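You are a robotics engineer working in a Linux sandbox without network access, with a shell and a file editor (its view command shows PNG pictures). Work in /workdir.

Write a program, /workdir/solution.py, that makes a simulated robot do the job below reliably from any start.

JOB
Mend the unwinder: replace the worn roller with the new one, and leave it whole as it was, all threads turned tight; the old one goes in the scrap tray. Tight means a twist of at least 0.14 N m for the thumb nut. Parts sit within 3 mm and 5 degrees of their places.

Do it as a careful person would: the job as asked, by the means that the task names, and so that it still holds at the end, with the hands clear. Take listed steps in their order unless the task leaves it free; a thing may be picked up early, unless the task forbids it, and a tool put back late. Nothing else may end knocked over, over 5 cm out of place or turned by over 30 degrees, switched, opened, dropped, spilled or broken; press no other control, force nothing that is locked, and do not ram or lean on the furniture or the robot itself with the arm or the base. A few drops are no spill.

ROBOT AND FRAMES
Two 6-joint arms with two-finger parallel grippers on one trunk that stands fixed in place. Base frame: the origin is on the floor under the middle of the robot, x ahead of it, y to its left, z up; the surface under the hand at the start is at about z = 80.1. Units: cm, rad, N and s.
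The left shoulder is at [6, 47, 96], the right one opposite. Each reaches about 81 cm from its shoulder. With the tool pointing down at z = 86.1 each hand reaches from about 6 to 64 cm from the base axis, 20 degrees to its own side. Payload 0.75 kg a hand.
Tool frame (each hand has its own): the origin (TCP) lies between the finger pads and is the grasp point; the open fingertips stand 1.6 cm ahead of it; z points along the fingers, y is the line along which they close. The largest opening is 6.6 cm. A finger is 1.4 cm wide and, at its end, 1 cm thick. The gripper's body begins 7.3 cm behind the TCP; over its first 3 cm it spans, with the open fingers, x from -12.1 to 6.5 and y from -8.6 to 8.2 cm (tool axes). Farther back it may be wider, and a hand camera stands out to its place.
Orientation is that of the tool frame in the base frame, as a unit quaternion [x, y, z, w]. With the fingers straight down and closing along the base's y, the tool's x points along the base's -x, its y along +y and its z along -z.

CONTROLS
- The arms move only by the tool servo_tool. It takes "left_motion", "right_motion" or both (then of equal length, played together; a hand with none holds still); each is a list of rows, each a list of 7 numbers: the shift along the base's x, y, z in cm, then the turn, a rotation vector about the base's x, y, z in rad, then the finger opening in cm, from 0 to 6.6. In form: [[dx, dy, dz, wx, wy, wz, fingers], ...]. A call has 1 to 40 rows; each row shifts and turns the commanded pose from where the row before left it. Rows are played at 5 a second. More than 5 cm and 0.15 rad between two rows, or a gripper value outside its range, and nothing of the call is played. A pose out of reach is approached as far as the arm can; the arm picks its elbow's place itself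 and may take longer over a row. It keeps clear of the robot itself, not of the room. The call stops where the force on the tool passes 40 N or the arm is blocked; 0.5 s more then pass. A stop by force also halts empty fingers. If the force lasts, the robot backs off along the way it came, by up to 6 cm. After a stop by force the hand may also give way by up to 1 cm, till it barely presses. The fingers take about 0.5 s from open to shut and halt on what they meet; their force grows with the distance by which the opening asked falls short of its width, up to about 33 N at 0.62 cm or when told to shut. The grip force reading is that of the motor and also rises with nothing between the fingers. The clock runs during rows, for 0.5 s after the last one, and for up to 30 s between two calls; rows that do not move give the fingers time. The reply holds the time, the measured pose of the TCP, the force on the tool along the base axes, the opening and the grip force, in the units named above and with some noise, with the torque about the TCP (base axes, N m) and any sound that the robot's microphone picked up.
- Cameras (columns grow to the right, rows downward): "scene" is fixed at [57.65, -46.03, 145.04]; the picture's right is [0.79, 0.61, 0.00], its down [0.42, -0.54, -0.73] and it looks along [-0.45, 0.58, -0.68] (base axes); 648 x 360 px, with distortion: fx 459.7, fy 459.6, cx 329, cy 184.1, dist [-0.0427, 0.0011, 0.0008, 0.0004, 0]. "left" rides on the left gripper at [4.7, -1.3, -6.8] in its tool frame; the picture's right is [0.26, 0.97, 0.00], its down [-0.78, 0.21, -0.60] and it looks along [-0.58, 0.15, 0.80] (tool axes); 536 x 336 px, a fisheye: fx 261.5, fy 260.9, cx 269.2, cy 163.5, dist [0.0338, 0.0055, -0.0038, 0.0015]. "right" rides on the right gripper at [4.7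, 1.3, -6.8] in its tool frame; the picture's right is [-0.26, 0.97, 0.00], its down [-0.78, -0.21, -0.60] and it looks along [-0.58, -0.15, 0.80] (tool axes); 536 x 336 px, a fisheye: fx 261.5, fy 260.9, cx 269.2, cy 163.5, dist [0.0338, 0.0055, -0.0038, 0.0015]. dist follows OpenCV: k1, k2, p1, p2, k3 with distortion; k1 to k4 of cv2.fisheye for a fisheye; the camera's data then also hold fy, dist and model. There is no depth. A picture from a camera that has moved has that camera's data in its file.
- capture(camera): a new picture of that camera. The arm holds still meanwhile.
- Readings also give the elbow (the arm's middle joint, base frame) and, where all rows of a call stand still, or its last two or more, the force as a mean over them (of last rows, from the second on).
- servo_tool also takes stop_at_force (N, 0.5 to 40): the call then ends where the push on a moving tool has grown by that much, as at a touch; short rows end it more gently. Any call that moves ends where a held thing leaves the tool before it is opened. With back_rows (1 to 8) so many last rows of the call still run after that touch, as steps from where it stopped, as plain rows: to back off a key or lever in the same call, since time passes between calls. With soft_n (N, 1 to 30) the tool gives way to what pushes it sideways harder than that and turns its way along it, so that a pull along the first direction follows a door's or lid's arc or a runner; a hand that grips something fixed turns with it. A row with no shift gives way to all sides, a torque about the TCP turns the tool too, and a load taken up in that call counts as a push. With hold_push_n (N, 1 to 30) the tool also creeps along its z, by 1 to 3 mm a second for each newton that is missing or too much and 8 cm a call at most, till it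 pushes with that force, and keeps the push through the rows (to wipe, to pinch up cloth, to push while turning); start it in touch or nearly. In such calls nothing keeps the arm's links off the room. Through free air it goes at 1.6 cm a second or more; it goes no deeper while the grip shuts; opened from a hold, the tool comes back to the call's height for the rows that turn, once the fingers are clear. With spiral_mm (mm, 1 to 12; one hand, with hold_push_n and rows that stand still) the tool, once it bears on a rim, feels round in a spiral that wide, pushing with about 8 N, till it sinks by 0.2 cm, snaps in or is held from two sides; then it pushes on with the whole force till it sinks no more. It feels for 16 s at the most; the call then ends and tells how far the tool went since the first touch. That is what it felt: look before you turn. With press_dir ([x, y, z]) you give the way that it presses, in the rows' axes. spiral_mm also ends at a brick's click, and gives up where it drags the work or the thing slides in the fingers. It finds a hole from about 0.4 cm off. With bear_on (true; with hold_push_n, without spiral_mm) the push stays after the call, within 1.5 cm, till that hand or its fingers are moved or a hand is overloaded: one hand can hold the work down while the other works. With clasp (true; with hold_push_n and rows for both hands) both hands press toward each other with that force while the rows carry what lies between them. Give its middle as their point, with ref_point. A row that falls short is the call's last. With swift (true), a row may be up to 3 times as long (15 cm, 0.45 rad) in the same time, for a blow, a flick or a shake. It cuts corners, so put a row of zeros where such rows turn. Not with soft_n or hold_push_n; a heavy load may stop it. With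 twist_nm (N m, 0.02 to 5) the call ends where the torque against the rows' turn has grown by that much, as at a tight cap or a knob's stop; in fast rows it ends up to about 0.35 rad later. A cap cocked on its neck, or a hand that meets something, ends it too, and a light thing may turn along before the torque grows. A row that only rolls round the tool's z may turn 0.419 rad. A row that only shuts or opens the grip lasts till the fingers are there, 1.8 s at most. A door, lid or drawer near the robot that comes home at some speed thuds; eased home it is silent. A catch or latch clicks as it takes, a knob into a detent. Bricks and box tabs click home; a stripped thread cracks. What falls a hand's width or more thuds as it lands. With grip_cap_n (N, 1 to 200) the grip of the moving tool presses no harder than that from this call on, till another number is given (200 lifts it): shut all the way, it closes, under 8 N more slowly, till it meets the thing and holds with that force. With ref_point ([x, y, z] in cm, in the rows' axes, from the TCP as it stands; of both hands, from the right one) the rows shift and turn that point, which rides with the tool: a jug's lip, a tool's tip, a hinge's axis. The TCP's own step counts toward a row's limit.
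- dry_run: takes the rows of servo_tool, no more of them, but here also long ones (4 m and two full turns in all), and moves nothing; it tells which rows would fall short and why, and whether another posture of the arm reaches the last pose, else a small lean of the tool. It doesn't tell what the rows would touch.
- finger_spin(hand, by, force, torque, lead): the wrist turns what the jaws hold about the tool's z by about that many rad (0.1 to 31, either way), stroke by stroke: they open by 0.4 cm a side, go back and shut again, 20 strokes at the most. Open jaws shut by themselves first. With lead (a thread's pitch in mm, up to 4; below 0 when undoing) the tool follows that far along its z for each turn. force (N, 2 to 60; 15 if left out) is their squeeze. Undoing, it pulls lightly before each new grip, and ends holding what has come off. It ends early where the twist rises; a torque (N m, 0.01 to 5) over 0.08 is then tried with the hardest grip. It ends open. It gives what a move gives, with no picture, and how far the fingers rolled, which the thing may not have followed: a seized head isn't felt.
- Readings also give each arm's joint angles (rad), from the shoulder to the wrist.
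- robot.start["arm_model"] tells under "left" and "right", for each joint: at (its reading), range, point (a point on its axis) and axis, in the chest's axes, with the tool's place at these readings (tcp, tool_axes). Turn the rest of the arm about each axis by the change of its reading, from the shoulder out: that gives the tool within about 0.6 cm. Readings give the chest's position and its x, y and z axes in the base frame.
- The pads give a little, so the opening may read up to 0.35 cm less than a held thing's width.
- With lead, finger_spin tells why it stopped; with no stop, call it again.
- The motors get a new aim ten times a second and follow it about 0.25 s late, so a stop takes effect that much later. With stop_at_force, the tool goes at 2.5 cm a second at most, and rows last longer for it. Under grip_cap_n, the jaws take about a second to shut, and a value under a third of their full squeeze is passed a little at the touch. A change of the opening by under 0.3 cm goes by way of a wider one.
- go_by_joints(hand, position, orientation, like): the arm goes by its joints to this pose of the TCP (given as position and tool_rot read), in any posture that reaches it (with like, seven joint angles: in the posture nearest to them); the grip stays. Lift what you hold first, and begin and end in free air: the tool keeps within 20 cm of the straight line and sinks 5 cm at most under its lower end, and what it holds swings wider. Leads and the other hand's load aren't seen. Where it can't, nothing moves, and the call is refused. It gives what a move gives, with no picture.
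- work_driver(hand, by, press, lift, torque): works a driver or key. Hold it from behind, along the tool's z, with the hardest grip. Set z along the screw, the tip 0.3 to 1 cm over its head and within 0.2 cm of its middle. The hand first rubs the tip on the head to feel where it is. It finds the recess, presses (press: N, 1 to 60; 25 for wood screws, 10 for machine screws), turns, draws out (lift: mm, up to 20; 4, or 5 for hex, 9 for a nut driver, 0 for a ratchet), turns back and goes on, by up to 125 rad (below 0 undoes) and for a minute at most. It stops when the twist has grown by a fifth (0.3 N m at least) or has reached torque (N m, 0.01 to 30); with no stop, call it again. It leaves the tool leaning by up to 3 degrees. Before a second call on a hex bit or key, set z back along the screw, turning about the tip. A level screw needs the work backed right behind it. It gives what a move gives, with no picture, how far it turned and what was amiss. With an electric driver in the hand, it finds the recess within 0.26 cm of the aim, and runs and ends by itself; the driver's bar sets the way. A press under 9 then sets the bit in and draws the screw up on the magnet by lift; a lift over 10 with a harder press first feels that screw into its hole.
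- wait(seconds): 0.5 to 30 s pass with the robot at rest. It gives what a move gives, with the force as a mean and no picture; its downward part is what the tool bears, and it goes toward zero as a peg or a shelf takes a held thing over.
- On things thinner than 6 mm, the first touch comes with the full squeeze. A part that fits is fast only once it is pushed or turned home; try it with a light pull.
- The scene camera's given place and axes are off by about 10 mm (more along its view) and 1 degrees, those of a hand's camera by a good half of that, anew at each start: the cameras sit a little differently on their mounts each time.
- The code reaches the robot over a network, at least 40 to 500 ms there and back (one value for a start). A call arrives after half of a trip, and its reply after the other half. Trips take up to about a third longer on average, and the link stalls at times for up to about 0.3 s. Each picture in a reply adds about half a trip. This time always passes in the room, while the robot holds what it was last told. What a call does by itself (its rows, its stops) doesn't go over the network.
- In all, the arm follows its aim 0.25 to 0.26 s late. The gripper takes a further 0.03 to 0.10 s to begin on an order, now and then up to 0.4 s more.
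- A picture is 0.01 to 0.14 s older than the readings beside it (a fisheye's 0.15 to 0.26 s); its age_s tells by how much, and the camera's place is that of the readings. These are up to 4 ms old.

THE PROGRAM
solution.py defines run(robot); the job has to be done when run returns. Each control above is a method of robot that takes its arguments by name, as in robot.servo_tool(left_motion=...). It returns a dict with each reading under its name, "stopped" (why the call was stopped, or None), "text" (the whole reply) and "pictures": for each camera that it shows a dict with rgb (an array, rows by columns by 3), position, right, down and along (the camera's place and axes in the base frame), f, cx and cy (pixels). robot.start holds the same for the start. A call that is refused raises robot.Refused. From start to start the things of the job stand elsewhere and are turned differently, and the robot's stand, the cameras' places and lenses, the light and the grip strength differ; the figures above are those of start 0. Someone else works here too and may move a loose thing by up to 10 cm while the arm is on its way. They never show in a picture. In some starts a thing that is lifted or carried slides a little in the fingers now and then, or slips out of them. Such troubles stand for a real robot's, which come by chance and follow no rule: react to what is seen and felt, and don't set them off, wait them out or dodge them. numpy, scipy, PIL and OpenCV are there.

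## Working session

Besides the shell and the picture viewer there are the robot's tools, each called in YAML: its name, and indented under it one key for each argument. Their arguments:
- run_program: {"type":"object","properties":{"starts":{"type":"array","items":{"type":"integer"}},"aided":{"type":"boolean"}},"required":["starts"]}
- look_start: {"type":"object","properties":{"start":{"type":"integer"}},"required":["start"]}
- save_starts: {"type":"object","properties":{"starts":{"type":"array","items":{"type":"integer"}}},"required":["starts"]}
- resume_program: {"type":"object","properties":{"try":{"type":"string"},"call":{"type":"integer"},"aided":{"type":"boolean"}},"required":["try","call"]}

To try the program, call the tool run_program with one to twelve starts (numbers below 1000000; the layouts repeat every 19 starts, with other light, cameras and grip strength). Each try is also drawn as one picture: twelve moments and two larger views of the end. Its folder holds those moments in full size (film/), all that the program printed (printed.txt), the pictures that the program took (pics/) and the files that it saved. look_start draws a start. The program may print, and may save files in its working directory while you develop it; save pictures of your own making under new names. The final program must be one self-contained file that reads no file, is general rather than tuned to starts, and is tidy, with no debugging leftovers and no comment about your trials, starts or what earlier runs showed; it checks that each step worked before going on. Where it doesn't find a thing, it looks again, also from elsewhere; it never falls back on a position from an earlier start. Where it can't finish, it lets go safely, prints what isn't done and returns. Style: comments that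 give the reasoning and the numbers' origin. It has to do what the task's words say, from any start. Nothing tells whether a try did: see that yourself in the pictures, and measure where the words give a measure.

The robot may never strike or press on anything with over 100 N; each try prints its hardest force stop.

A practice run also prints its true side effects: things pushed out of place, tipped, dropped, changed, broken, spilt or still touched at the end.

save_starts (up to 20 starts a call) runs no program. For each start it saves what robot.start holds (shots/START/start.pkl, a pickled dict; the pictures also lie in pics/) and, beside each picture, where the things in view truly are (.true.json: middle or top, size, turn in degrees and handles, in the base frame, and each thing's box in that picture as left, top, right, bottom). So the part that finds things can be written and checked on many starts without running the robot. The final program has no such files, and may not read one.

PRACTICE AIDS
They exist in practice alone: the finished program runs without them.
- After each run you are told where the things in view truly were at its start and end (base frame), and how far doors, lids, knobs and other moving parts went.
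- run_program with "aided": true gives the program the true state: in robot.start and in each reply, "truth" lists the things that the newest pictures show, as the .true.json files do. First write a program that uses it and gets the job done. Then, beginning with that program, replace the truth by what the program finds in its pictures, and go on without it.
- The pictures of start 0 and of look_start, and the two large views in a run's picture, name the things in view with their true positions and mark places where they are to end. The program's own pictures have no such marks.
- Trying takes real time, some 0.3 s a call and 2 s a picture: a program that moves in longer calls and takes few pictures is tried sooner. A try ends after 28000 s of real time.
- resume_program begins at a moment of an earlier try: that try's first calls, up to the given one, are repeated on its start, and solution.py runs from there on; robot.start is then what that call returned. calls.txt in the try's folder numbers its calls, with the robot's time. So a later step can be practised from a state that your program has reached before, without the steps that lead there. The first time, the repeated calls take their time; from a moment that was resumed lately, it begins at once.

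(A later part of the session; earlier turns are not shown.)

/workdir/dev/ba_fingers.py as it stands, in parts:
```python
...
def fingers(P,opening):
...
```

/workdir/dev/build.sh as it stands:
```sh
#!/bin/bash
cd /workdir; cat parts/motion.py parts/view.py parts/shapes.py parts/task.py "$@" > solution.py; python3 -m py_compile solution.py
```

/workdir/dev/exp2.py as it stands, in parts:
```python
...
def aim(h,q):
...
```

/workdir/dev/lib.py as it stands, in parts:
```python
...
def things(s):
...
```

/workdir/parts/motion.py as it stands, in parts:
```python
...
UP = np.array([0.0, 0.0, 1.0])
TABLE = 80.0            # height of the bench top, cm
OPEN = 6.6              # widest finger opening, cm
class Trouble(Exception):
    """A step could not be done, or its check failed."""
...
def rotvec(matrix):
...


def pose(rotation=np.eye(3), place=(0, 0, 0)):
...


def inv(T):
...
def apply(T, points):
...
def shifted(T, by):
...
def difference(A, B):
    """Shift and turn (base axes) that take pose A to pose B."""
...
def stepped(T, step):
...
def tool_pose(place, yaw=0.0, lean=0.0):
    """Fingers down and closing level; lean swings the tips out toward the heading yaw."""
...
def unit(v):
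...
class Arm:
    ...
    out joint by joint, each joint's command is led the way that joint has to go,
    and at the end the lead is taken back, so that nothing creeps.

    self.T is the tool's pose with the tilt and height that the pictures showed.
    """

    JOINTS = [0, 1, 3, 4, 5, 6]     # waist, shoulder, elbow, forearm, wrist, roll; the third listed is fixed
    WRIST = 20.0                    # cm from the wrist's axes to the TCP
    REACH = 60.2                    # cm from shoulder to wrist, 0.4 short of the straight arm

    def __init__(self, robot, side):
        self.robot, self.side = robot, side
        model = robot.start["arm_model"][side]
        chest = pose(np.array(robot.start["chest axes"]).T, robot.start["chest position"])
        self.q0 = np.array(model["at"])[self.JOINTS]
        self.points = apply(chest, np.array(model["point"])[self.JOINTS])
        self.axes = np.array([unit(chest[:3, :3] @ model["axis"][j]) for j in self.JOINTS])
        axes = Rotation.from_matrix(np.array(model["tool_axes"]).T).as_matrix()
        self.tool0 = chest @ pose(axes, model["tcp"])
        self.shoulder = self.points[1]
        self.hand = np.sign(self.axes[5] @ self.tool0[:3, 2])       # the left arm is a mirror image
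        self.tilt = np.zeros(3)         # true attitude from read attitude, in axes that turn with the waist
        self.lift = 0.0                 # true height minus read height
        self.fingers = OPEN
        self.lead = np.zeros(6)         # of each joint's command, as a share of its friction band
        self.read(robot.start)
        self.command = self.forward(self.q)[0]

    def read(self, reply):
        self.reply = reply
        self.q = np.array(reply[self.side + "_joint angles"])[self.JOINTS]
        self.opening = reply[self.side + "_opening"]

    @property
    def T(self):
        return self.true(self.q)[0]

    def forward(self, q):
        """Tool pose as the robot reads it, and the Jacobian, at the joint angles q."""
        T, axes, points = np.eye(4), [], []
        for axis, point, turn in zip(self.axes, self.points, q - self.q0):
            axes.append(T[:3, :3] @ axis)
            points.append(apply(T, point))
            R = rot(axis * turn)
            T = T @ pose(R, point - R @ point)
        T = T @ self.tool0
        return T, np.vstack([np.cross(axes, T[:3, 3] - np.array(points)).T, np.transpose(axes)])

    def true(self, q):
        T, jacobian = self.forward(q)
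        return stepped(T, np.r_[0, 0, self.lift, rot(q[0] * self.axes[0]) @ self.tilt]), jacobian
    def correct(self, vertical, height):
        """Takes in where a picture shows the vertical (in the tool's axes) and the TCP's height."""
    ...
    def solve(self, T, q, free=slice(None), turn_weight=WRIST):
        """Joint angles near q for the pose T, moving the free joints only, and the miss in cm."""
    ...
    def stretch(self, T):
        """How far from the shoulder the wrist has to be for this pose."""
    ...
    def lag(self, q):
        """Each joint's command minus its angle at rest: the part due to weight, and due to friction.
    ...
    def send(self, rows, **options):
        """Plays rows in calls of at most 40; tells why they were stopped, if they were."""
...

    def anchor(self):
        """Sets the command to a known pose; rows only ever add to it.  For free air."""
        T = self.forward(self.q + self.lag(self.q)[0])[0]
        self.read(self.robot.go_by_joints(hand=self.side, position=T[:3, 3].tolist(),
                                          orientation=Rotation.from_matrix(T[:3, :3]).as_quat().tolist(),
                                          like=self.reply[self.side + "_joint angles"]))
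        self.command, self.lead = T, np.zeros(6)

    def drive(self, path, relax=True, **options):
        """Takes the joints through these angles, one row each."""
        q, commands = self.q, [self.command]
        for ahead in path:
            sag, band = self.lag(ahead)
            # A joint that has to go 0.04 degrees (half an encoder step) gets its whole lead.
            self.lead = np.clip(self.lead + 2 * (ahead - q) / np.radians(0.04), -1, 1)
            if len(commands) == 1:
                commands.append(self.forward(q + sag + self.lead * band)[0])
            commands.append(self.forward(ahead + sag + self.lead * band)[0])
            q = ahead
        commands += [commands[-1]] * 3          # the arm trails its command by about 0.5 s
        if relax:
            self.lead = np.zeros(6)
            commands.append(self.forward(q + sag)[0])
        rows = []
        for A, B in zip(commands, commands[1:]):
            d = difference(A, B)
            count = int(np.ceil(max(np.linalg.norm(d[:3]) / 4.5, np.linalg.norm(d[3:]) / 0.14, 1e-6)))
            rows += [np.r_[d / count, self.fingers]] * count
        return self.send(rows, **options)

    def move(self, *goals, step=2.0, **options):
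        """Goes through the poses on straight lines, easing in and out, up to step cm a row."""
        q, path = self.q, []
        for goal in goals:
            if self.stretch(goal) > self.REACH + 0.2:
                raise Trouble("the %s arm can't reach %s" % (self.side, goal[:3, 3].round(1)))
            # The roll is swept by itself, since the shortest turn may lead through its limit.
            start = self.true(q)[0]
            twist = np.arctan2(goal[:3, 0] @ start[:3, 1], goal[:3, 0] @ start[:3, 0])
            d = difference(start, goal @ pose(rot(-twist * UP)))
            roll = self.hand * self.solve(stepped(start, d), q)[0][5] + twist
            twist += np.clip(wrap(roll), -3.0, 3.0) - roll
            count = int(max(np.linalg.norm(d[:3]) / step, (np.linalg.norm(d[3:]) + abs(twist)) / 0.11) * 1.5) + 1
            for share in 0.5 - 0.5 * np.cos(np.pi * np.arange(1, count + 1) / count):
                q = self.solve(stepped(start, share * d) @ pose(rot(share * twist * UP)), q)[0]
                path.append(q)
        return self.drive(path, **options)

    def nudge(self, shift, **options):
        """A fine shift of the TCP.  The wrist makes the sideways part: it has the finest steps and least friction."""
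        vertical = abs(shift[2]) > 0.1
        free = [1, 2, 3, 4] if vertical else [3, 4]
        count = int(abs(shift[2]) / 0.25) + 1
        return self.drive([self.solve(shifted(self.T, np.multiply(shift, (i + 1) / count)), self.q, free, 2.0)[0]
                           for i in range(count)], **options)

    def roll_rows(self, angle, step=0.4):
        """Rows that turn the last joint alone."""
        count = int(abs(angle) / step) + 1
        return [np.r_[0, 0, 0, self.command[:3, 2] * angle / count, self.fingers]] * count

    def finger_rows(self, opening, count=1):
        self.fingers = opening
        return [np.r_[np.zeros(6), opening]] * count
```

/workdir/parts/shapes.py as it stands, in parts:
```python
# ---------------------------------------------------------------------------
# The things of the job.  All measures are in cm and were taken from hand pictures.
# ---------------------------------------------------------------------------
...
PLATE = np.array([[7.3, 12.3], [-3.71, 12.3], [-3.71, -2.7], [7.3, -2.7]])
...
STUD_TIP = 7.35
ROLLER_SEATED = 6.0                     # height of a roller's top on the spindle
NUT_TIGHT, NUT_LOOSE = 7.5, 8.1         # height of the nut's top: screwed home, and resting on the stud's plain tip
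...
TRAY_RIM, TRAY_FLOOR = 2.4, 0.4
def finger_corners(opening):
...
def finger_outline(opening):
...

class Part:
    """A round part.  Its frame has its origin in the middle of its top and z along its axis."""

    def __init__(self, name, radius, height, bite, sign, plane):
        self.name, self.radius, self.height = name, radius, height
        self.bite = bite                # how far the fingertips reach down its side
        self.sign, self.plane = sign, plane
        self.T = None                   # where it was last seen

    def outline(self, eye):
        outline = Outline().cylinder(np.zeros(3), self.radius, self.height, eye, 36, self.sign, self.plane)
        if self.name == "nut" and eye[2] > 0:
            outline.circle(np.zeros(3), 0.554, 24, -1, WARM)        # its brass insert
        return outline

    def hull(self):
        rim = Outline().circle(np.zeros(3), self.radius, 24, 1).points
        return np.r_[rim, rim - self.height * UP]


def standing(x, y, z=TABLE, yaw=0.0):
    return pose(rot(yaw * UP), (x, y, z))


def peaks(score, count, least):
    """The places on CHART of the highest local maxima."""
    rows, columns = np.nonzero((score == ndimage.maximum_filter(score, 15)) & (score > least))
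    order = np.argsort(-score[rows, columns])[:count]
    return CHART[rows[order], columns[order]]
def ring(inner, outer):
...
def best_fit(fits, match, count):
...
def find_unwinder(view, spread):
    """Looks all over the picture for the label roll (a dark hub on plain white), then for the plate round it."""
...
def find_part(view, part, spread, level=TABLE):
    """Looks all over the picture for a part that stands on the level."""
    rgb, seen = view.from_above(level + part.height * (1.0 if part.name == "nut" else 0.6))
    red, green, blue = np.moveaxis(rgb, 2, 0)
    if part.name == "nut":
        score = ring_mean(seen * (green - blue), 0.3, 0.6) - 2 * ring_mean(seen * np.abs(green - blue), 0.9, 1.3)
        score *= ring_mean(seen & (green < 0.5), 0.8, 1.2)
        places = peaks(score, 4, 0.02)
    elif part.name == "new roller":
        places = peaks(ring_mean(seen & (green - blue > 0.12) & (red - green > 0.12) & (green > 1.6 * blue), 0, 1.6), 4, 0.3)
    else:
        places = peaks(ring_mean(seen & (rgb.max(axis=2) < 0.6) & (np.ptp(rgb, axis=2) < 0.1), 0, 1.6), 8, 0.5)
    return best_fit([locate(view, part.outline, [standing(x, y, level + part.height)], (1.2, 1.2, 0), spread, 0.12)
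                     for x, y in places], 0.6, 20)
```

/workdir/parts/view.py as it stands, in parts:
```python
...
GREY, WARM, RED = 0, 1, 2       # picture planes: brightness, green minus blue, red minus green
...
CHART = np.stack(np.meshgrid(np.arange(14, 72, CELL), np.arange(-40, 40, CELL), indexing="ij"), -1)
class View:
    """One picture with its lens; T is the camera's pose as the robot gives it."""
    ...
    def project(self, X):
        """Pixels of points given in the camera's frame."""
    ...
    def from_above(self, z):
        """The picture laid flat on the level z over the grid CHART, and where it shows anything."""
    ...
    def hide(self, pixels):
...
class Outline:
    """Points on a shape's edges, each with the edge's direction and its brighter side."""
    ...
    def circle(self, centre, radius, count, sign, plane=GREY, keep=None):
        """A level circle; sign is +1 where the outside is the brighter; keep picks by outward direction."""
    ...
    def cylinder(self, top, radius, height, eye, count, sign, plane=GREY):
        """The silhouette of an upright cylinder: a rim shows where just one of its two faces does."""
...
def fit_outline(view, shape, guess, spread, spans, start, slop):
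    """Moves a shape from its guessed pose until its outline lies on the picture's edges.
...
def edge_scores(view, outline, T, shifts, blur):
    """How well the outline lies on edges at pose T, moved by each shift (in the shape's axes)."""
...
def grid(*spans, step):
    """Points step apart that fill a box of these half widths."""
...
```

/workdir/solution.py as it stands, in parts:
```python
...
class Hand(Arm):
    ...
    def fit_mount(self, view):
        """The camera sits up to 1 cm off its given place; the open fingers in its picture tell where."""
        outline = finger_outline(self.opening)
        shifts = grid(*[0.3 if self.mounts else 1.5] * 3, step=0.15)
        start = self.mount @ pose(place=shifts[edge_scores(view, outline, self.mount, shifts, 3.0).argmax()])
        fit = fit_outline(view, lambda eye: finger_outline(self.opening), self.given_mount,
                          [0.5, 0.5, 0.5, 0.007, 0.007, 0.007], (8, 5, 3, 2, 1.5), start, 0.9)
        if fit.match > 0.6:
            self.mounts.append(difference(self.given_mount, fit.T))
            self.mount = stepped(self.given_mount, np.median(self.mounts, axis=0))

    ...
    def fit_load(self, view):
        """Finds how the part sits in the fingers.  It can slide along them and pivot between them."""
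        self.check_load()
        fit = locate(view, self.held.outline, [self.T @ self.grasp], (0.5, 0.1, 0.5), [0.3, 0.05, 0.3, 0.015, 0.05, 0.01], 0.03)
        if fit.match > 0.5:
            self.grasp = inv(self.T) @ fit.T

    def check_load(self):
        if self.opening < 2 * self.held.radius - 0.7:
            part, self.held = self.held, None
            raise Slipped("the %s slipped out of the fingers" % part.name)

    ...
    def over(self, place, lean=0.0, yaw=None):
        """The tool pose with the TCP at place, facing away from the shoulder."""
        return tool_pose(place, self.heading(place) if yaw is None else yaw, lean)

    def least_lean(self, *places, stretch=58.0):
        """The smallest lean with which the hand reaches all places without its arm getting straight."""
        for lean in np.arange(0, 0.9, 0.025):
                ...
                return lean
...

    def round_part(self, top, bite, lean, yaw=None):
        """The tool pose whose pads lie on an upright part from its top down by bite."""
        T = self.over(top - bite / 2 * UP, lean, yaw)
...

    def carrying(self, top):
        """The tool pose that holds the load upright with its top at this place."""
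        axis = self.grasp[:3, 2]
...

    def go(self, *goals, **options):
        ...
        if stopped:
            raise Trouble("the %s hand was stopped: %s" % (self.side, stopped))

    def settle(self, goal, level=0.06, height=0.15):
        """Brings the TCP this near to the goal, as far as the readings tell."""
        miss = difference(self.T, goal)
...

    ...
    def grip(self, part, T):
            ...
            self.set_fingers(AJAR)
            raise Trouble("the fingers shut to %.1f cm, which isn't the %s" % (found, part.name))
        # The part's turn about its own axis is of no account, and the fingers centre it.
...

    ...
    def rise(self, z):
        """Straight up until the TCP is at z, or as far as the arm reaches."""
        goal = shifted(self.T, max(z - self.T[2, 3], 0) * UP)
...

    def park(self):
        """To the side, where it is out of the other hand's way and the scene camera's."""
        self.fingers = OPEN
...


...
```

View /workdir/view/a.png

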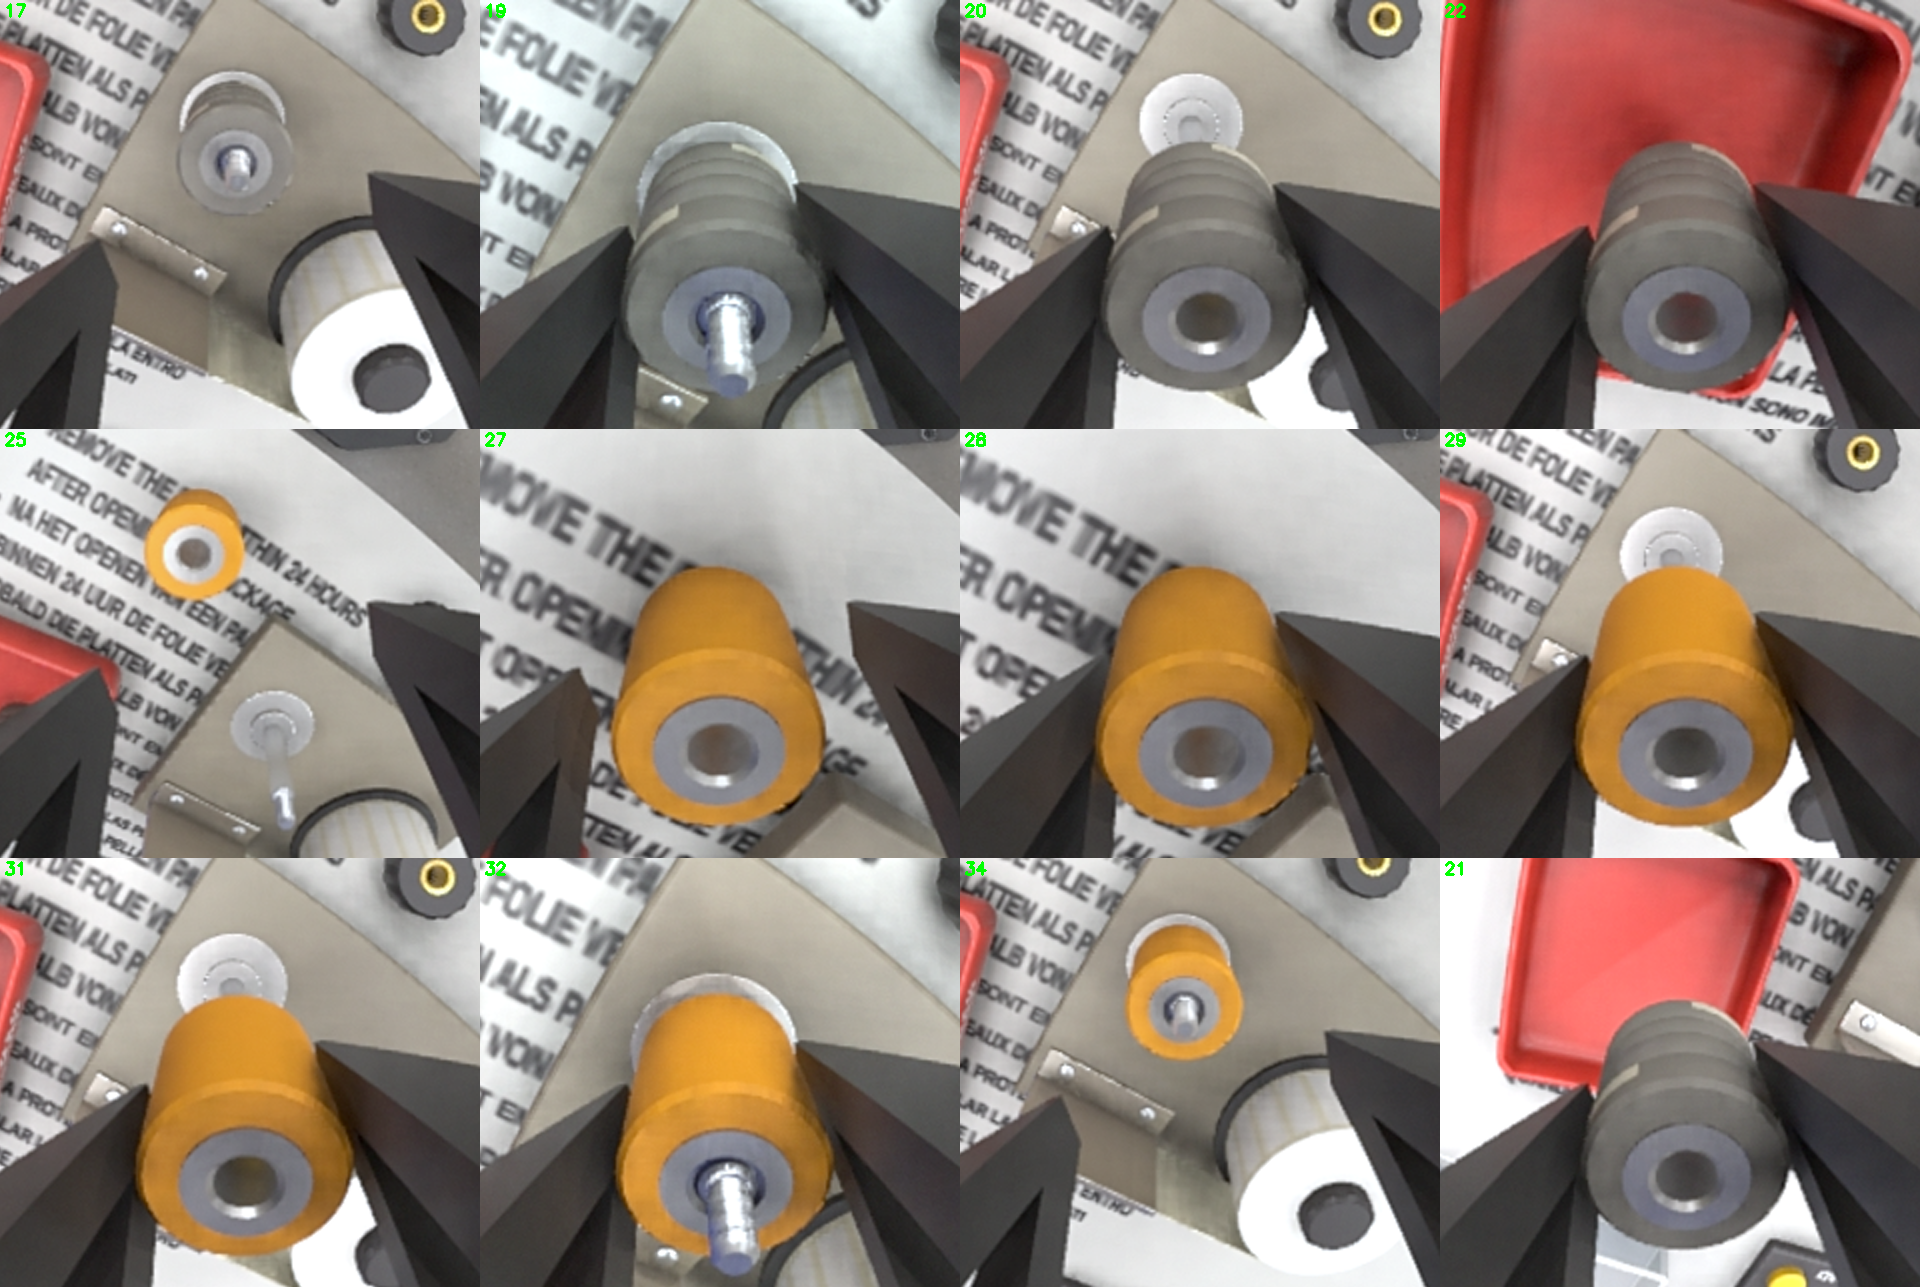

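```bash
cd /workdir; python3 - <<'E'
import re
s=open('parts/shapes.py').read()
a=s.index('class Part:'); b=s.index('def standing(')
s=s[:a]+'''class Part:
    """A round part.  Its frame has its origin in the middle of its top and z along its axis."""

    BEVEL = 0.11                        # the rims are chamfered, so the silhouette is this much shorter at each end

    def __init__(self, name, radius, height, bite, body, core):
        self.name, self.radius, self.height = name, radius, height
        self.bite = bite                # how far the fingertips reach down its side
        self.body = body                # its silhouette's brighter side and picture plane
        self.core = core                # radius of the metal insert in its ends, and that edge's warmer side

    def outline(self, eye):
        outline = Outline().cylinder(-self.BEVEL * UP, self.radius, self.height - 2 * self.BEVEL, eye, 36, *self.body)
        if eye[2] > 0:
            outline.circle(np.zeros(3), self.core[0], 24, self.core[1], WARM)
        return outline

    def hull(self):
        rim = Outline().circle(np.zeros(3), self.radius, 24, 1).points
        return np.r_[rim, rim - self.height * UP]


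NUT = Part("nut", 1.37, 1.4, 1.1, (+1, GREY), (0.545, -1))                  # black, with a brass insert
WORN = Part("worn roller", 1.48, 4.0, 2.0, (+1, GREY), (0.9, +1))           # grey, with steel bearings
NEW = Part("new roller", 1.48, 4.0, 2.0, (-1, WARM), (0.9, +1))             # orange


'''+s[b:]
s=s.replace('part.name == "nut"','part is NUT').replace('part.name == "new roller"','part is NEW')
open('parts/shapes.py','w').write(s)

s=open('parts/motion.py').read()
a=s.index('    def anchor(self):'); b=s.index('    def drive(')
s=s[:a]+'''    def aim(self, q):
        """Commands these joint angles outright.  Rows only add to the command, and their small errors add up."""
        T = self.forward(q)[0]
        try:
            self.read(self.robot.go_by_joints(hand=self.side, position=T[:3, 3].tolist(),
                                              orientation=Rotation.from_matrix(T[:3, :3]).as_quat().tolist(),
                                              like=np.insert(q, 2, 0.0).tolist()))
            self.command = T
        except self.robot.Refused:      # as it is near the other arm
            self.send(self.rows([self.command, T, T]))

    def rest(self):
        """Commands the arm to stay where it is, with no joint about to creep."""
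        self.aim(self.q + self.lag(self.q)[0])

    def rows(self, commands):
        rows = []
        for A, B in zip(commands, commands[1:]):
            d = difference(A, B)
            count = int(np.ceil(max(np.linalg.norm(d[:3]) / 4.5, np.linalg.norm(d[3:]) / 0.14, 1e-6)))
            rows += [np.r_[d / count, self.fingers]] * count
        return rows

'''+s[b:]
a=s.index('    def drive('); b=s.index('    def move(')
s=s[:a]+'''    def drive(self, path, relax=True, **options):
        """Takes the joints through these angles, one row each."""
        q, lead, commands = self.q, np.zeros(6), [self.command]
        for ahead in path:
            sag, band = self.lag(ahead)
            lead = np.clip(lead + (ahead - q) / self.LEAST, -1, 1)
            if len(commands) == 1:
                commands.append(self.forward(q + sag + lead * band)[0])
            commands.append(self.forward(ahead + sag + lead * band)[0])
            q = ahead
        commands += [commands[-1]] * 3          # the arm trails its command by about 0.5 s
        if relax:
            commands.append(self.forward(q + sag)[0])
        return self.send(self.rows(commands), **options)

'''+s[b:]
a=s.index('    def nudge('); b=s.index('    def roll_rows(')
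s=s[:a]+'''    def nudge(self, goal, wrist_only):
        """A short move.  The wrist alone makes the finest sideways steps, having the least friction."""
        q = self.solve(goal, self.q, [3, 4], 2.0)[0] if wrist_only else self.solve(goal, self.q)[0]
        sag, band = self.lag(q)
        self.aim(q + sag + band * np.clip((q - self.q) / self.LEAST, -1, 1))
        self.aim(q + sag)

'''+s[b:]
a=s.index('    def roll_rows('); b=s.index('    def finger_rows(')
s=s[:a]+'''    @property
    def roll(self):
        return self.hand * self.q[5]

    def roll_rows(self, angle, step=0.4):
        """Rows that turn the last joint alone."""
        count = int(abs(angle) / step) + 1
        return [np.r_[0, 0, 0, self.command[:3, 2] * angle / count, self.fingers]] * count

'''+s[b:]
s=s.replace('''        self.lead = np.zeros(6)         # of each joint's command, as a share of its friction band
''','').replace('''                self.lead = np.zeros(6)
''','')
s=s.replace('''    REACH = 60.2 ''','''    LEAST = np.radians(0.02)        # a joint that has this far to go gets its whole lead
    REACH = 60.2 ''')
open('parts/motion.py','w').write(s)
E
cat > parts/task.py <<'E'


# ---------------------------------------------------------------------------
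# A hand: an arm with its camera, and what it holds
# ---------------------------------------------------------------------------

TIPS = 1.6              # cm from the TCP to the fingertips
AJAR = 4.6              # opening on the way to a part: 0.8 cm to spare a side
LOOSE = 3.8             # opening that just frees a part
CLEAR = TABLE + 9.0     # a load that is carried this high clears the stud by 1.6 cm
HOVER = TABLE + 12.5    # an empty hand travels with its TCP this high

# How far off a guess may be: shifts (cm) and turns (rad), see fit_outline.
ROUGH = [2, 2, 1.5, 0.08, 0.08, 0.1]        # before a hand's tilt is known
KNOWN = [0.5, 0.5, 0.15, 0.006, 0.006, 0.03]
ON_BENCH = [2, 2, 0.3, 0.02, 0.02, 0.2]


class Hand(Arm):
    def __init__(self, robot, side):
        super().__init__(robot, side)
        view = View(robot.start["pictures"][side])
        self.mount = inv(view.T) @ self.T       # the tool in the camera's frame
        self.given_mount, self.mounts = self.mount, []
        self.unwinder = None                    # its pose in this hand's own reckoning
        self.held, self.grasp = None, None      # the part in the fingers, and its pose in the tool's frame
        self.parked = False
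        self.fit_mount(view)

    # Seeing

    def fit_mount(self, view):
        """The camera sits up to 1 cm off its given place; the open fingers in its picture tell where."""
        outline = finger_outline(self.opening)
        shifts = grid(*[0.3 if self.mounts else 1.5] * 3, step=0.15)
        start = self.mount @ pose(place=shifts[edge_scores(view, outline, self.mount, shifts, 3.0).argmax()])
        fit = fit_outline(view, lambda eye: finger_outline(self.opening), self.given_mount,
                          [0.5, 0.5, 0.5, 0.007, 0.007, 0.007], (8, 5, 3, 2, 1.5), start, 0.9)
        if fit.match > 0.6:
            self.mounts.append(difference(self.given_mount, fit.T))
            self.mount = stepped(self.given_mount, np.median(self.mounts, axis=0))

    def look(self):
        """A new picture, placed by this hand's reckoning, with the fingers and their load masked."""
        self.read(self.robot.capture(camera=self.side))
        view = View(self.reply["pictures"][self.side])
        if not self.held and self.opening > 4 and len(self.mounts) < 7:
            self.fit_mount(view)
        view.T = self.T @ inv(self.mount)
        share = np.linspace(0, 1, 12)[:, None]
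        for near, far, inner, outer in finger_corners(self.opening):
            # Both long edges, drawn on beyond the picture's border.
            outside = view.project(apply(self.mount, near + 1.9 * share * (outer - near)))
            inside = view.project(apply(self.mount, far + 1.3 * share * (inner - far)))
            beyond = outside[-1] + 30 * (outside[-1] - outside[-3])
            view.hide(np.r_[outside, [beyond, [beyond[0], 900], [inside[-1, 0], 900]], inside[::-1]])
        if self.held:
            self.fit_load(view)
            hull = view.project(apply(self.mount @ self.grasp, self.held.hull()))
            view.hide(cv2.convexHull(hull.astype(np.float32))[:, 0])
        return view

    def fit_load(self, view):
        """Finds how the part sits in the fingers.  It can slide along them and pivot between them."""
        self.check_load()
        fit = locate(view, self.held.outline, [self.load], (0.5, 0.1, 0.5), [0.3, 0.05, 0.3, 0.015, 0.05, 0.01], 0.03)
        if fit.match > 0.5:
            self.grasp = inv(self.T) @ fit.T

    def sight(self):
        """Looks at the unwinder.  It stands level on the bench, so it also tells the hand's true tilt and height."""
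        view, fit = self.look(), None
        if self.unwinder is not None:
            fit = best_fit([locate(view, unwinder_outline, [self.unwinder], (0.6, 0.6, 0), KNOWN)], 0.6, 30)
        fit = fit or find_unwinder(view, ROUGH)
        if not fit:
            raise Trouble("the %s hand doesn't see the unwinder" % self.side)
        seen = inv(self.T) @ fit.T
        self.correct(seen[:3, 2], TABLE + inv(seen)[2, 3])
        unwinder = self.T @ seen
        self.unwinder = standing(*unwinder[:2, 3], TABLE, rotvec(unwinder)[2])
        view.T = self.T @ inv(self.mount)
        return view

    def spindle(self, height):
        """The point on the spindle's axis this far above the bench."""
        return self.unwinder[:3, 3] + height * UP

    def on_spindle(self, view, part, low, high):
        """The height of the part's top if the picture shows it on the spindle between low and high, else None."""
        fit = locate(view, part.outline, [shifted(self.unwinder, (low + high) / 2 * UP)],
                     (0, 0, (high - low) / 2), [0.02, 0.02, 0.5, 0.01, 0.01, 0.01], 0.03)
        return fit.T[2, 3] - TABLE if fit.match > 0.55 else None

    # Choosing poses

    def outward(self, place):
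        return unit((place - self.shoulder) * [1, 1, 0])

    def over(self, place, lean=0.0):
        """The tool pose with the TCP at place, facing away from the shoulder."""
        return tool_pose(place, np.arctan2(*self.outward(place)[1::-1]), lean)

    def least_lean(self, *places, stretch=58.5):
        """The smallest lean with which the hand reaches all places without its arm getting straight."""
        for lean in np.arange(0, 1.0, 0.02):
            if all(self.stretch(self.over(place, lean)) <= stretch for place in places):
                return lean
        return 1.0

    def lean_for(self, part, *tops):
        """The lean that takes a part, upright, between these places and over all that is in between."""
        low = [top + (TIPS - part.bite) * UP for top in tops]
        high = [np.r_[top[:2], CLEAR + part.height + TIPS - part.bite] for top in tops]
        return max(self.least_lean(*low), self.least_lean(*high, stretch=59.4))

    def round_part(self, top, bite, lean):
        """The tool pose whose pads lie on an upright part from its top down by bite."""
        return self.over(top - bite / 2 * UP, lean) @ pose(place=(0, 0, bite / 2 - TIPS))

    @property
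    def load(self):
        return self.T @ self.grasp

    @property
    def lean(self):
        """The lean at which the load is upright."""
        return np.arctan2(-self.grasp[0, 2], -self.grasp[2, 2]) if self.held else 0.0

    def carrying(self, top):
        """The tool pose that holds the load upright with its top at this place."""
        T = self.over(top, self.lean)
        return shifted(T, top - apply(T, self.grasp[:3, 3]))

    def vantage(self, place, z=HOVER):
        """A pose from which the camera sees a place on the bench clear of the fingers and their load."""
        T = self.carrying(np.r_[place[:2], CLEAR + self.held.height]) if self.held else self.over(np.r_[place[:2], z])
        camera, outward = apply(T, inv(self.mount)[:3, 3]), self.outward(place)
        # The free part of the picture lies 0.3 rad outward from the tool's axis.
        T = shifted(T, ((place - camera) @ outward - (camera[2] - TABLE) * np.tan(self.lean + 0.3)) * outward)
        while self.stretch(T) > 58.5:
            T = shifted(T, -0.5 * outward)
        return T

    # Moving and gripping

    def go(self, *goals, **options):
        self.parked = False
        stopped = self.move(*goals, **options)
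        if self.held:
            self.check_load()
        if stopped:
            raise Trouble("the %s hand was stopped: %s" % (self.side, stopped))

    def travel(self, goal):
        """A longer move in free air."""
        self.rest()
        self.go(goal)

    def settle(self, goal, level=0.06, height=0.15):
        """Brings the TCP this near to the goal, as far as the readings tell."""
        miss = difference(self.T, goal)
        if np.linalg.norm(miss[:3]) > 0.7 or np.linalg.norm(miss[3:]) > 0.04:
            self.go(goal, step=1.0)
        for _ in range(8):
            miss = difference(self.T, goal)
            rest_is_good = abs(miss[2]) < height and np.linalg.norm(miss[3:]) < 0.02
            if rest_is_good and np.linalg.norm(miss[:2]) < level:
                break
            self.nudge(goal, rest_is_good)

    def rise(self, z):
        """Straight up until the TCP is at z, or as far as the arm reaches."""
        goal = shifted(self.T, max(z - self.T[2, 3], 0) * UP)
        while self.stretch(goal) > self.REACH and goal[2, 3] > self.T[2, 3]:
            goal = shifted(goal, -0.2 * UP)
        self.go(goal, step=1.0)
        if self.T[2, 3] < goal[2, 3] - 1.0:
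            raise Trouble("the %s hand is held back" % self.side)

    def set_fingers(self, opening, **options):
        self.send(self.finger_rows(opening), **options)

    def check_grip(self, part):
        """The opening tells whether the fingers have the part; the pads give up to 0.35 cm."""
        if not -0.45 < self.opening - 2 * part.radius < 0.15:
            raise Trouble("the fingers shut to %.1f cm, which isn't the %s" % (self.opening, part.name))

    def check_load(self):
        if self.opening < 2 * self.held.radius - 0.7:
            part, self.held = self.held, None
            raise Trouble("the %s slipped out of the fingers" % part.name)

    def take(self, part, T):
        """Shuts the fingers on the part at pose T and lifts it clear of everything."""
        self.set_fingers(0.0, grip_cap_n=200)
        self.check_grip(part)
        # The part's turn about its own axis is of no account, and the fingers centre it.
        axis = unit(self.T[:3, :3].T @ T[:3, 2] * [1, 0, 1])
        self.held = part
        self.grasp = pose(np.column_stack([np.cross([0, 1, 0], axis), [0, 1, 0], axis]),
                          apply(inv(self.T), T[:3, 3]) * [1, 0, 1])
        self.look()
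        self.rise(self.T[2, 3] + CLEAR + part.height - self.load[2, 3])

    def release(self):
        """Stops pressing, lets go, and draws back upward."""
        self.drive([self.q])
        self.held = None
        self.set_fingers(LOOSE)

    def park(self):
        """To the side, where it is out of the other hand's way and the scene camera's."""
        if not self.parked:
            self.fingers = OPEN
            self.go(self.over(np.array([23, 0.7 * self.shoulder[1], 102])), step=3.0)
            self.parked = True


# ---------------------------------------------------------------------------
# The job
# ---------------------------------------------------------------------------

STROKE = 3.4            # rad of roll per grip, half to each side of the middle
STROKE_TIPS = 6.55      # height of the fingertips on the nut: it is covered at any height, and the roller is clear


class Job:
    def __init__(self, robot):
        self.robot = robot
        self.hands = [Hand(robot, side) for side in ("left", "right")]
        self.hand = None                # the one at work; the other is parked
        self.spindle = None             # the rough place of its foot
        self.tray = None                # its pose when last seen
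        self.places = {}                # where each loose part's top was when last seen

    def attempt(self, step, tries=4):
        """Each step begins by looking at how things are, so after a mishap it is simply begun again."""
        for left in range(tries, 0, -1):
            try:
                return step()
            except Trouble as trouble:
                if left == 1:
                    raise
                print("%s; trying again" % trouble)
                self.clear_hand()

    def clear_hand(self):
        """Puts down what the hand holds and lifts it clear."""
        hand = self.hand
        if hand and hand.held:
            hand.rise(hand.T[2, 3] + CLEAR + hand.held.height - hand.load[2, 3])
            self.put_aside()
        elif hand and not hand.parked:
            hand.set_fingers(max(hand.fingers, LOOSE))
            hand.rise(HOVER)

    # Finding things

    def scene(self):
        """The scene camera's picture, with both hands out of its way."""
        for hand in self.hands:
            hand.park()
        return View(self.robot.capture(camera="scene")["pictures"]["scene"])

    def survey(self):
        view = self.scene()
        fit = find_unwinder(view, ON_BENCH)
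        if not fit:
            raise Trouble("the unwinder wasn't found")
        self.spindle = fit.T[:3, 3] * [1, 1, 0] + TABLE * UP
        tray, roller = find_tray(view, ON_BENCH), find_part(view, NEW, ON_BENCH)
        before = self.spindle
        self.visit()
        # The scene camera is up to 3 cm off, but by much the same for all things.
        if tray:
            self.tray = shifted(standing(*tray.T[:2, 3], TABLE, rotvec(tray.T)[2]), self.spindle - before)
        if roller:
            self.places[NEW] = np.r_[roller.T[:2, 3], TABLE + NEW.height] + self.spindle - before

    def use(self, hand):
        """Puts this hand to work.  Its first look goes to the unwinder, to learn its own tilt."""
        for other in self.hands:
            if other is not hand:
                other.park()
        self.hand = hand
        if hand.unwinder is None:
            hand.travel(hand.vantage(self.spindle, HOVER + 4.5))
            hand.sight()
        return hand

    def visit(self, hand=None):
        """Brings a hand over the spindle, by default the one that stands best to it, and gives its picture."""
        if hand is None:
            hand = min(self.hands, key=lambda hand: hand.stretch(hand.over(self.spindle + 8 * UP)) - 3 * (hand is self.hand))
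        self.use(hand)
        hand.fingers = AJAR
        hand.travel(hand.vantage(hand.spindle(0) + hand.outward(hand.spindle(0))))
        view = hand.sight()
        self.spindle = hand.spindle(0)
        return view

    def choose(self, part, *tops):
        """Puts to work the hand that takes the part between these places with the least lean."""
        return self.use(min(self.hands, key=lambda hand: hand.lean_for(part, *tops) - 0.05 * (hand is self.hand)))

    def spot(self, part):
        """Where the part's top is now, by the working hand's camera."""
        hand = self.hand
        hand.fingers = OPEN
        hand.travel(hand.vantage(self.places[part]))
        fit = find_part(hand.look(), part, ON_BENCH)
        if not fit:
            raise Trouble("the %s wasn't found" % part.name)
        self.places[part] = fit.T[:3, 3]
        return self.places[part]

    def free_spot(self):
        """A bare place on the bench near the unwinder, where the hand reaches straight down."""
        hand = self.hand
        hand.travel(hand.vantage(hand.spindle(0) - 6 * hand.outward(hand.spindle(0))))
        view = hand.look()
        return bare_place(view, hand.unwinder, hand.shoulder)

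    # Moving parts

    def pick_up(self, part, goal):
        """Takes a part from the bench so that it can be carried upright to goal."""
        self.choose(part, self.places[part], goal)
        hand, top = self.hand, self.spot(part)
        lean = hand.lean_for(part, top, goal)
        hand.fingers = AJAR
        hand.go(hand.round_part(np.r_[top[:2], HOVER - 1], part.bite, lean))
        for above in (3.5, 0.0):
            hand.settle(hand.round_part(top + above * UP, part.bite, lean), 0.15, 0.2)
            fit = locate(hand.look(), part.outline, [standing(*top)], (0.8, 0.8, 0), ON_BENCH, 0.08)
            if fit.match < 0.6:
                raise Trouble("the %s isn't where it was" % part.name)
            top = fit.T[:3, 3]
        hand.settle(hand.round_part(top, part.bite, lean), 0.12)
        hand.take(part, standing(*top))

    def pull_off(self, part, height, goal):
        """Takes a part off the spindle so that it can be carried upright to goal."""
        hand = self.hand
        lean = hand.lean_for(part, hand.spindle(height), goal)
        hand.fingers = AJAR
        if hand.T[2, 3] > HOVER - 2:
            hand.go(hand.round_part(hand.spindle(HOVER - TABLE - 1), part.bite, lean))
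            hand.settle(hand.round_part(hand.spindle(height + 3), part.bite, lean), 0.2, 0.3)
            hand.sight()
        for _ in range(2):
            hand.settle(hand.round_part(hand.spindle(height), part.bite, lean), 0.1)
            hand.sight()
        hand.take(part, standing(*hand.spindle(height)))

    def put_down(self, foot):
        """Stands the load on the place foot.  Aimed 0.6 cm deeper, the soft arm presses with some 3 N."""
        hand, part = self.hand, self.hand.held
        top = foot + part.height * UP
        hand.go(hand.carrying(np.r_[top[:2], CLEAR + part.height]))
        hand.go(hand.carrying(top + 1.5 * UP), step=1.0)
        hand.look()
        hand.go(hand.carrying(top - 0.6 * UP), step=0.4)
        hand.release()
        self.places[part] = top
        hand.rise(HOVER)

    def put_aside(self):
        self.put_down(self.free_spot())

    def put_on(self, seat):
        """Lowers the load over the stud until its top is at the height seat."""
        hand, part = self.hand, self.hand.held
        hand.travel(hand.carrying(hand.spindle(CLEAR - TABLE + part.height)))
        hand.sight()
        for _ in range(4):
            for _ in range(4):
                hand.settle(hand.carrying(hand.spindle(STUD_TIP + 0.45 + part.height)))
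                hand.sight()
                if np.linalg.norm((apply(hand.load, -part.height * UP) - hand.spindle(0))[:2]) < 0.08:
                    break
            # A load that comes to rest on the tip is slid to the middle under light pressure.
            entered = max(seat, ROLLER_SEATED - 0.6 + part.height)
            for _ in range(3):
                hand.go(hand.carrying(hand.spindle(entered - 0.4)), step=0.3)
                hand.sight()
                if hand.load[2, 3] - TABLE < entered + 0.3:
                    break
            else:
                hand.rise(hand.T[2, 3] + TABLE + STUD_TIP + 0.6 + part.height - hand.load[2, 3])
                continue
            if entered > seat:
                hand.go(hand.carrying(hand.spindle(seat - 0.5)), step=0.5)
            hand.release()
            return
        raise Trouble("the %s doesn't go onto the spindle" % part.name)

    # Turning the nut

    def line_up(self):
        """Puts the open fingers round the nut, with the tool's axis on the spindle's; gives the nut's height."""
        hand = self.hand
        for _ in range(4):
            height = hand.on_spindle(hand.sight(), NUT, NUT_TIGHT - 0.3, NUT_LOOSE + 0.3)
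            if height is None:
                raise Trouble("the nut isn't on the stud")
            place = hand.spindle(STROKE_TIPS + TIPS)
            goal = hand.over(place, hand.least_lean(place, stretch=59.8))
            if hand.T[2, 3] > place[2] + 2.5:
                hand.settle(shifted(goal, 1.8 * UP), 0.15, 0.3)
                continue
            far = np.linalg.norm(difference(hand.T, goal)[:3]) > 0.6
            hand.settle(goal, 0.08)
            if not far:
                break
        return height

    def stroke(self, way, grip=200, **options):
        """Turns the nut once, way being +1 to do it up; tells whether the twist ended the turn."""
        hand = self.hand
        hand.send(hand.finger_rows(LOOSE) + hand.roll_rows(-way * STROKE / 2 - hand.roll) + hand.finger_rows(LOOSE, 2)
                  + hand.finger_rows(0.0), grip_cap_n=grip)
        hand.check_grip(NUT)
        stopped = hand.send(hand.roll_rows(way * STROKE) + hand.finger_rows(0.0, 2), **options)
        hand.send(hand.finger_rows(LOOSE) + hand.roll_rows(-hand.roll) + hand.finger_rows(LOOSE, 2))
        return stopped

    # The steps

    def nut_off(self):
        view, hand = self.visit(), self.hand
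        if hand.on_spindle(view, NUT, NUT_TIGHT - 0.3, NUT_LOOSE + 0.3) is None:
            return
        # Six turns free it; then it rests on the stud's plain tip and rises no more.
        for _ in range(10):
            height = self.line_up()
            self.stroke(-1)
            self.stroke(-1)
            if height > NUT_LOOSE - 0.08:
                break
        else:
            raise Trouble("the nut doesn't come undone")
        self.pull_off(NUT, self.line_up(), hand.spindle(NUT_LOOSE))
        self.put_aside()

    def find_tray(self):
        hand = self.hand
        hand.travel(hand.vantage(self.tray[:3, 3]))
        view = hand.look()
        fit = find_tray(view, ON_BENCH)
        if not fit:
            raise Trouble("the tray wasn't found")
        self.tray = standing(*fit.T[:2, 3], TABLE, rotvec(fit.T)[2])
        return view

    def worn_to_tray(self):
        goal = self.tray[:3, 3] + (TRAY_FLOOR + WORN.height) * UP
        hand = self.choose(WORN, self.spindle + ROLLER_SEATED * UP, goal)
        self.find_tray()
        goal = self.tray[:3, 3] + (TRAY_FLOOR + WORN.height) * UP
        view = self.visit(hand)
        if hand.on_spindle(view, WORN, ROLLER_SEATED - 0.2, ROLLER_SEATED + 0.2):
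            self.pull_off(WORN, ROLLER_SEATED, goal)
            self.find_tray()
            self.put_down(self.tray[:3, 3] + TRAY_FLOOR * UP)
        view = self.find_tray()

    def new_on(self):
        self.pick_up(NEW, self.spindle + (STUD_TIP + NEW.height) * UP)
        self.put_on(ROLLER_SEATED)
        hand = self.hand
        hand.rise(HOVER)
        if not hand.on_spindle(self.visit(), NEW, ROLLER_SEATED - 0.2, ROLLER_SEATED + 0.2):
            raise Trouble("the new roller isn't seated")

    def nut_on(self):
        view, hand = self.visit(), self.hand
        if hand.on_spindle(view, NUT, NUT_TIGHT - 0.3, NUT_LOOSE + 0.3) is None:
            self.pick_up(NUT, self.spindle + (STUD_TIP + NUT.height) * UP)
            self.put_on(NUT_LOOSE)
        self.screw()
E
cat >> parts/shapes.py <<'E'


def outside_box(points, corners):
    """How far points lie outside an upright rectangle."""
    return np.linalg.norm(np.maximum(np.maximum(corners.min(0) - points, points - corners.max(0)), 0), axis=-1)


def bare_place(view, unwinder, shoulder):
    """The best place to stand a part: plain bench, with room for the fingers, near the spindle and the shoulder."""
    rgb, seen = view.from_above(TABLE)
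    # Closing wipes out the print on the bench and leaves things, the bench's edge and the floor.
    white = cv2.morphologyEx(rgb.min(axis=2) * seen, cv2.MORPH_CLOSE, ring(0, 0.6))
    coloured = cv2.blur(np.ptp(rgb, axis=2), (5, 5)) * seen > 0.2
    local = apply(inv(unwinder), np.dstack([CHART, np.full(white.shape, TABLE)]))[..., :2]
    score = (np.minimum(cv2.erode(white, ring(0, 2.6)), 0.85) - 0.02 * np.linalg.norm(local, axis=2)
             - 0.03 * np.maximum(np.linalg.norm(CHART - shoulder[:2], axis=2) - 55, 0))
    score[(outside_box(local, PLATE) < 3.8) | (cv2.dilate(coloured.astype(np.uint8), ring(0, 4.5)) > 0)] = -1
    if score.max() < 0.3:
        raise Trouble("no bare place was found on the bench")
    return np.r_[CHART[np.unravel_index(score.argmax(), score.shape)], TABLE]
E
cat > dev/devhead.py <<'E'


# ======================= dev harness =======================
import pickle, time, functools, traceback, builtins
np.set_printoptions(precision=2,suppress=True,linewidth=220)
LOG=[]; OUT=open('out.txt','w'); STATE={'truth':{},'n':0,'t':0,'depth':0}
def say(*a): builtins.print(' '*STATE['depth']+' '.join(str(x) for x in a),file=OUT,flush=True)
def print(*a): say('PRINT',*a); builtins.print(*a)
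def truth(name): return STATE['truth'].get(name)
def note(r):
    for t in r.get('truth',[]):
        if 'centre' in t:
            o=STATE['truth'].get(t['name']); job=STATE.get('job'); held=job and job.hand and job.hand.held
            if o and np.linalg.norm(np.subtract(o['centre'],t['centre']))>1.0 and not (held and held.name in t['name']): say('   ** moved',t['name'],o['centre'],'->',t['centre'],'tilt',t.get('tilt'),'call',STATE['n'])
            STATE['truth'][t['name']]=t
class Spy:
    def __init__(s,r): s.r=r; s.start=r.start; s.Refused=r.Refused; note(r.start)
    def __getattr__(s,k):
        def f(**kw):
            try: r=getattr(s.r,k)(**kw)
            except s.Refused as e: say('   !! refused',k,str(e)[:150]); raise
            STATE['n']+=1; STATE['last']=r; STATE['t']=r.get('t',STATE['t']); note(r)
            if r.get('stopped'): say('   !! call',STATE['n'],'stopped:',r['stopped'][:150])
            for l in r.get('text','').split('\n'):
                if 'sound' in l.lower() or 'heard' in l.lower(): say('   !! call',STATE['n'],l[:150])
            if k=='capture' and kw['camera']=='scene': LOG.append(dict(n=STATE['n'],pic=r['pictures']['scene'],side='scene',truth=dict(STATE['truth'])))
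            return r
        return f
def tr(name):
    t=truth(name); return t and (t['centre'],t['yaw'],t['tilt'])
def wrap_method(cls,name,before=None,after=None):
    f=getattr(cls,name)
    def g(self,*a,**k):
        if before: before(self,*a,**k)
        STATE['depth']+=bool(before)
        try: r=f(self,*a,**k)
        finally: STATE['depth']-=bool(before)
        if after: after(self,r,*a,**k)
        return r
    setattr(cls,name,g)
def _look(self,v):
    LOG.append(dict(n=STATE['n'],pic=STATE['last']['pictures'][self.side],side=self.side,T=self.T,q=self.q,opening=self.opening,mount=self.mount,held=self.held and self.held.name,grasp=self.grasp,unw=self.unwinder,truth=dict(STATE['truth']),hidden=v.hidden))
    if self.held: say('look',len(LOG)-1,'grasp',self.grasp[:3,3],'lean',round(self.lean,3),'fit',STATE['fit'],'true',tr('thumb nut' if self.held is NUT else self.held.name))
wrap_method(Hand,'look',after=_look)
_locate=locate
def locate(*a,**k):
    f=_locate(*a,**k); STATE['fit']=(round(f.match,2),f.count); return f
def _sight(h,v):
    s=''
    if h.held: s=f'foot {apply(h.load,-h.held.height*UP)-h.spindle(0)}'
    say('sight',len(LOG)-1,'n',STATE['n'],h.side[0],STATE['fit'],h.unwinder[:2,3],'tilt',np.degrees(h.tilt[:2]).round(1),'lift',round(h.lift,2),'tcp',h.T[:3,3]-h.spindle(0),'st',round(h.stretch(h.T),1),s)
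wrap_method(Hand,'sight',after=_sight)
wrap_method(Hand,'on_spindle',after=lambda h,r,v,p,*a: say(' on_spindle',p.name,r and round(r,2),STATE['fit'],tr('thumb nut' if p is NUT else p.name)))
wrap_method(Hand,'check_grip',after=lambda h,r,p: p is NUT and STATE.get('stroke') or say('grip',p.name,h.opening))
_settle=Hand.settle
def settle(h,goal,*a,**k):
    n=STATE['n']; _settle(h,goal,*a,**k); m=difference(h.T,goal)
    if STATE['n']-n>8: say('settle calls',STATE['n']-n,'miss',m[:3],np.degrees(m[3:]))
Hand.settle=settle
def short(x):
    return x.name if isinstance(x,Part) else x.side if isinstance(x,Hand) else x
for name in [n for n in vars(Job) if callable(vars(Job)[n]) and n not in ('__init__','attempt','use','stroke','line_up')]:
    wrap_method(Job,name,before=lambda j,*a,name=name,**k: say('>',name,*[short(x) for x in a],'n',STATE['n'],'t',STATE['t']))
wrap_method(Job,'__init__',after=lambda j,r,*a: STATE.update(job=j))
wrap_method(Job,'spot',after=lambda j,r,p: say(' spotted',len(LOG)-1,r,tr('thumb nut' if p is NUT else p.name)))
wrap_method(Job,'free_spot',after=lambda j,r: say(' free',len(LOG)-1,r-j.hand.spindle(0)))
wrap_method(Job,'find_tray',after=lambda j,r: say(' tray',len(LOG)-1,j.tray[:2,3],tr('scrap tray')))
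_stroke=Job.stroke
def stroke(j,*a,**k):
    STATE['stroke']=True
    try: return _stroke(j,*a,**k)
    finally: STATE['stroke']=False
Job.stroke=stroke
def dump(): pickle.dump(LOG,open('log.pkl','wb'))
E
cat > dev/exp.py <<'E'
def rd(h,tag): 
    r=h.reply; s=h.side; lag=np.degrees(difference(h.forward(h.q)[0],h.command)[3:]@h.command[:3,2])
    say('  ',tag,STATE['n'],'op',h.opening,'gf',r[s+'_grasp_force'],'F',r[s+'_contact_force'],'tz',r[s+'_torque'][2],'roll',round(np.degrees(h.roll),1),'lag',round(lag,2),'tcp',h.T[:3,3]-h.unwinder[:3,3],'nut',tr('thumb nut'))
def screw(j):
    h=j.hand
    for i in range(20):
        if i%2==0: z=j.line_up()
        if z<7.62: break
        st=j.stroke(1,grip=10,twist_nm=.1); say('stroke',i,st,tr('thumb nut'))
        if st: break
    say('READY',STATE['n'])
    for k in range(5):
        j.line_up()
        h.send(h.finger_rows(LOOSE)+h.roll_rows(-1.7-h.roll)+h.finger_rows(LOOSE,2)+h.finger_rows(0.),grip_cap_n=200); rd(h,'shut')
        for i in range(16):
            h.send(h.roll_rows(.2,.05)+h.finger_rows(0.,2)); rd(h,'turn')
            if h.reply[h.side+'_torque'][2]>.3: break
        h.send(h.finger_rows(LOOSE)+h.roll_rows(-h.roll)+h.finger_rows(LOOSE,2))
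        if i<15: break
    j.line_up()
Job.screw=screw
def run(robot):
    try:
        j=Job(Spy(robot))
        for step in (j.survey,j.nut_off,j.worn_to_tray,j.new_on,j.nut_on): j.attempt(step,2)
        j.clear_hand(); j.hand.park()
    except Exception: say(traceback.format_exc())
    dump()
E
dev/build.sh dev/devhead.py dev/exp.py
```

```text
(no output)
```

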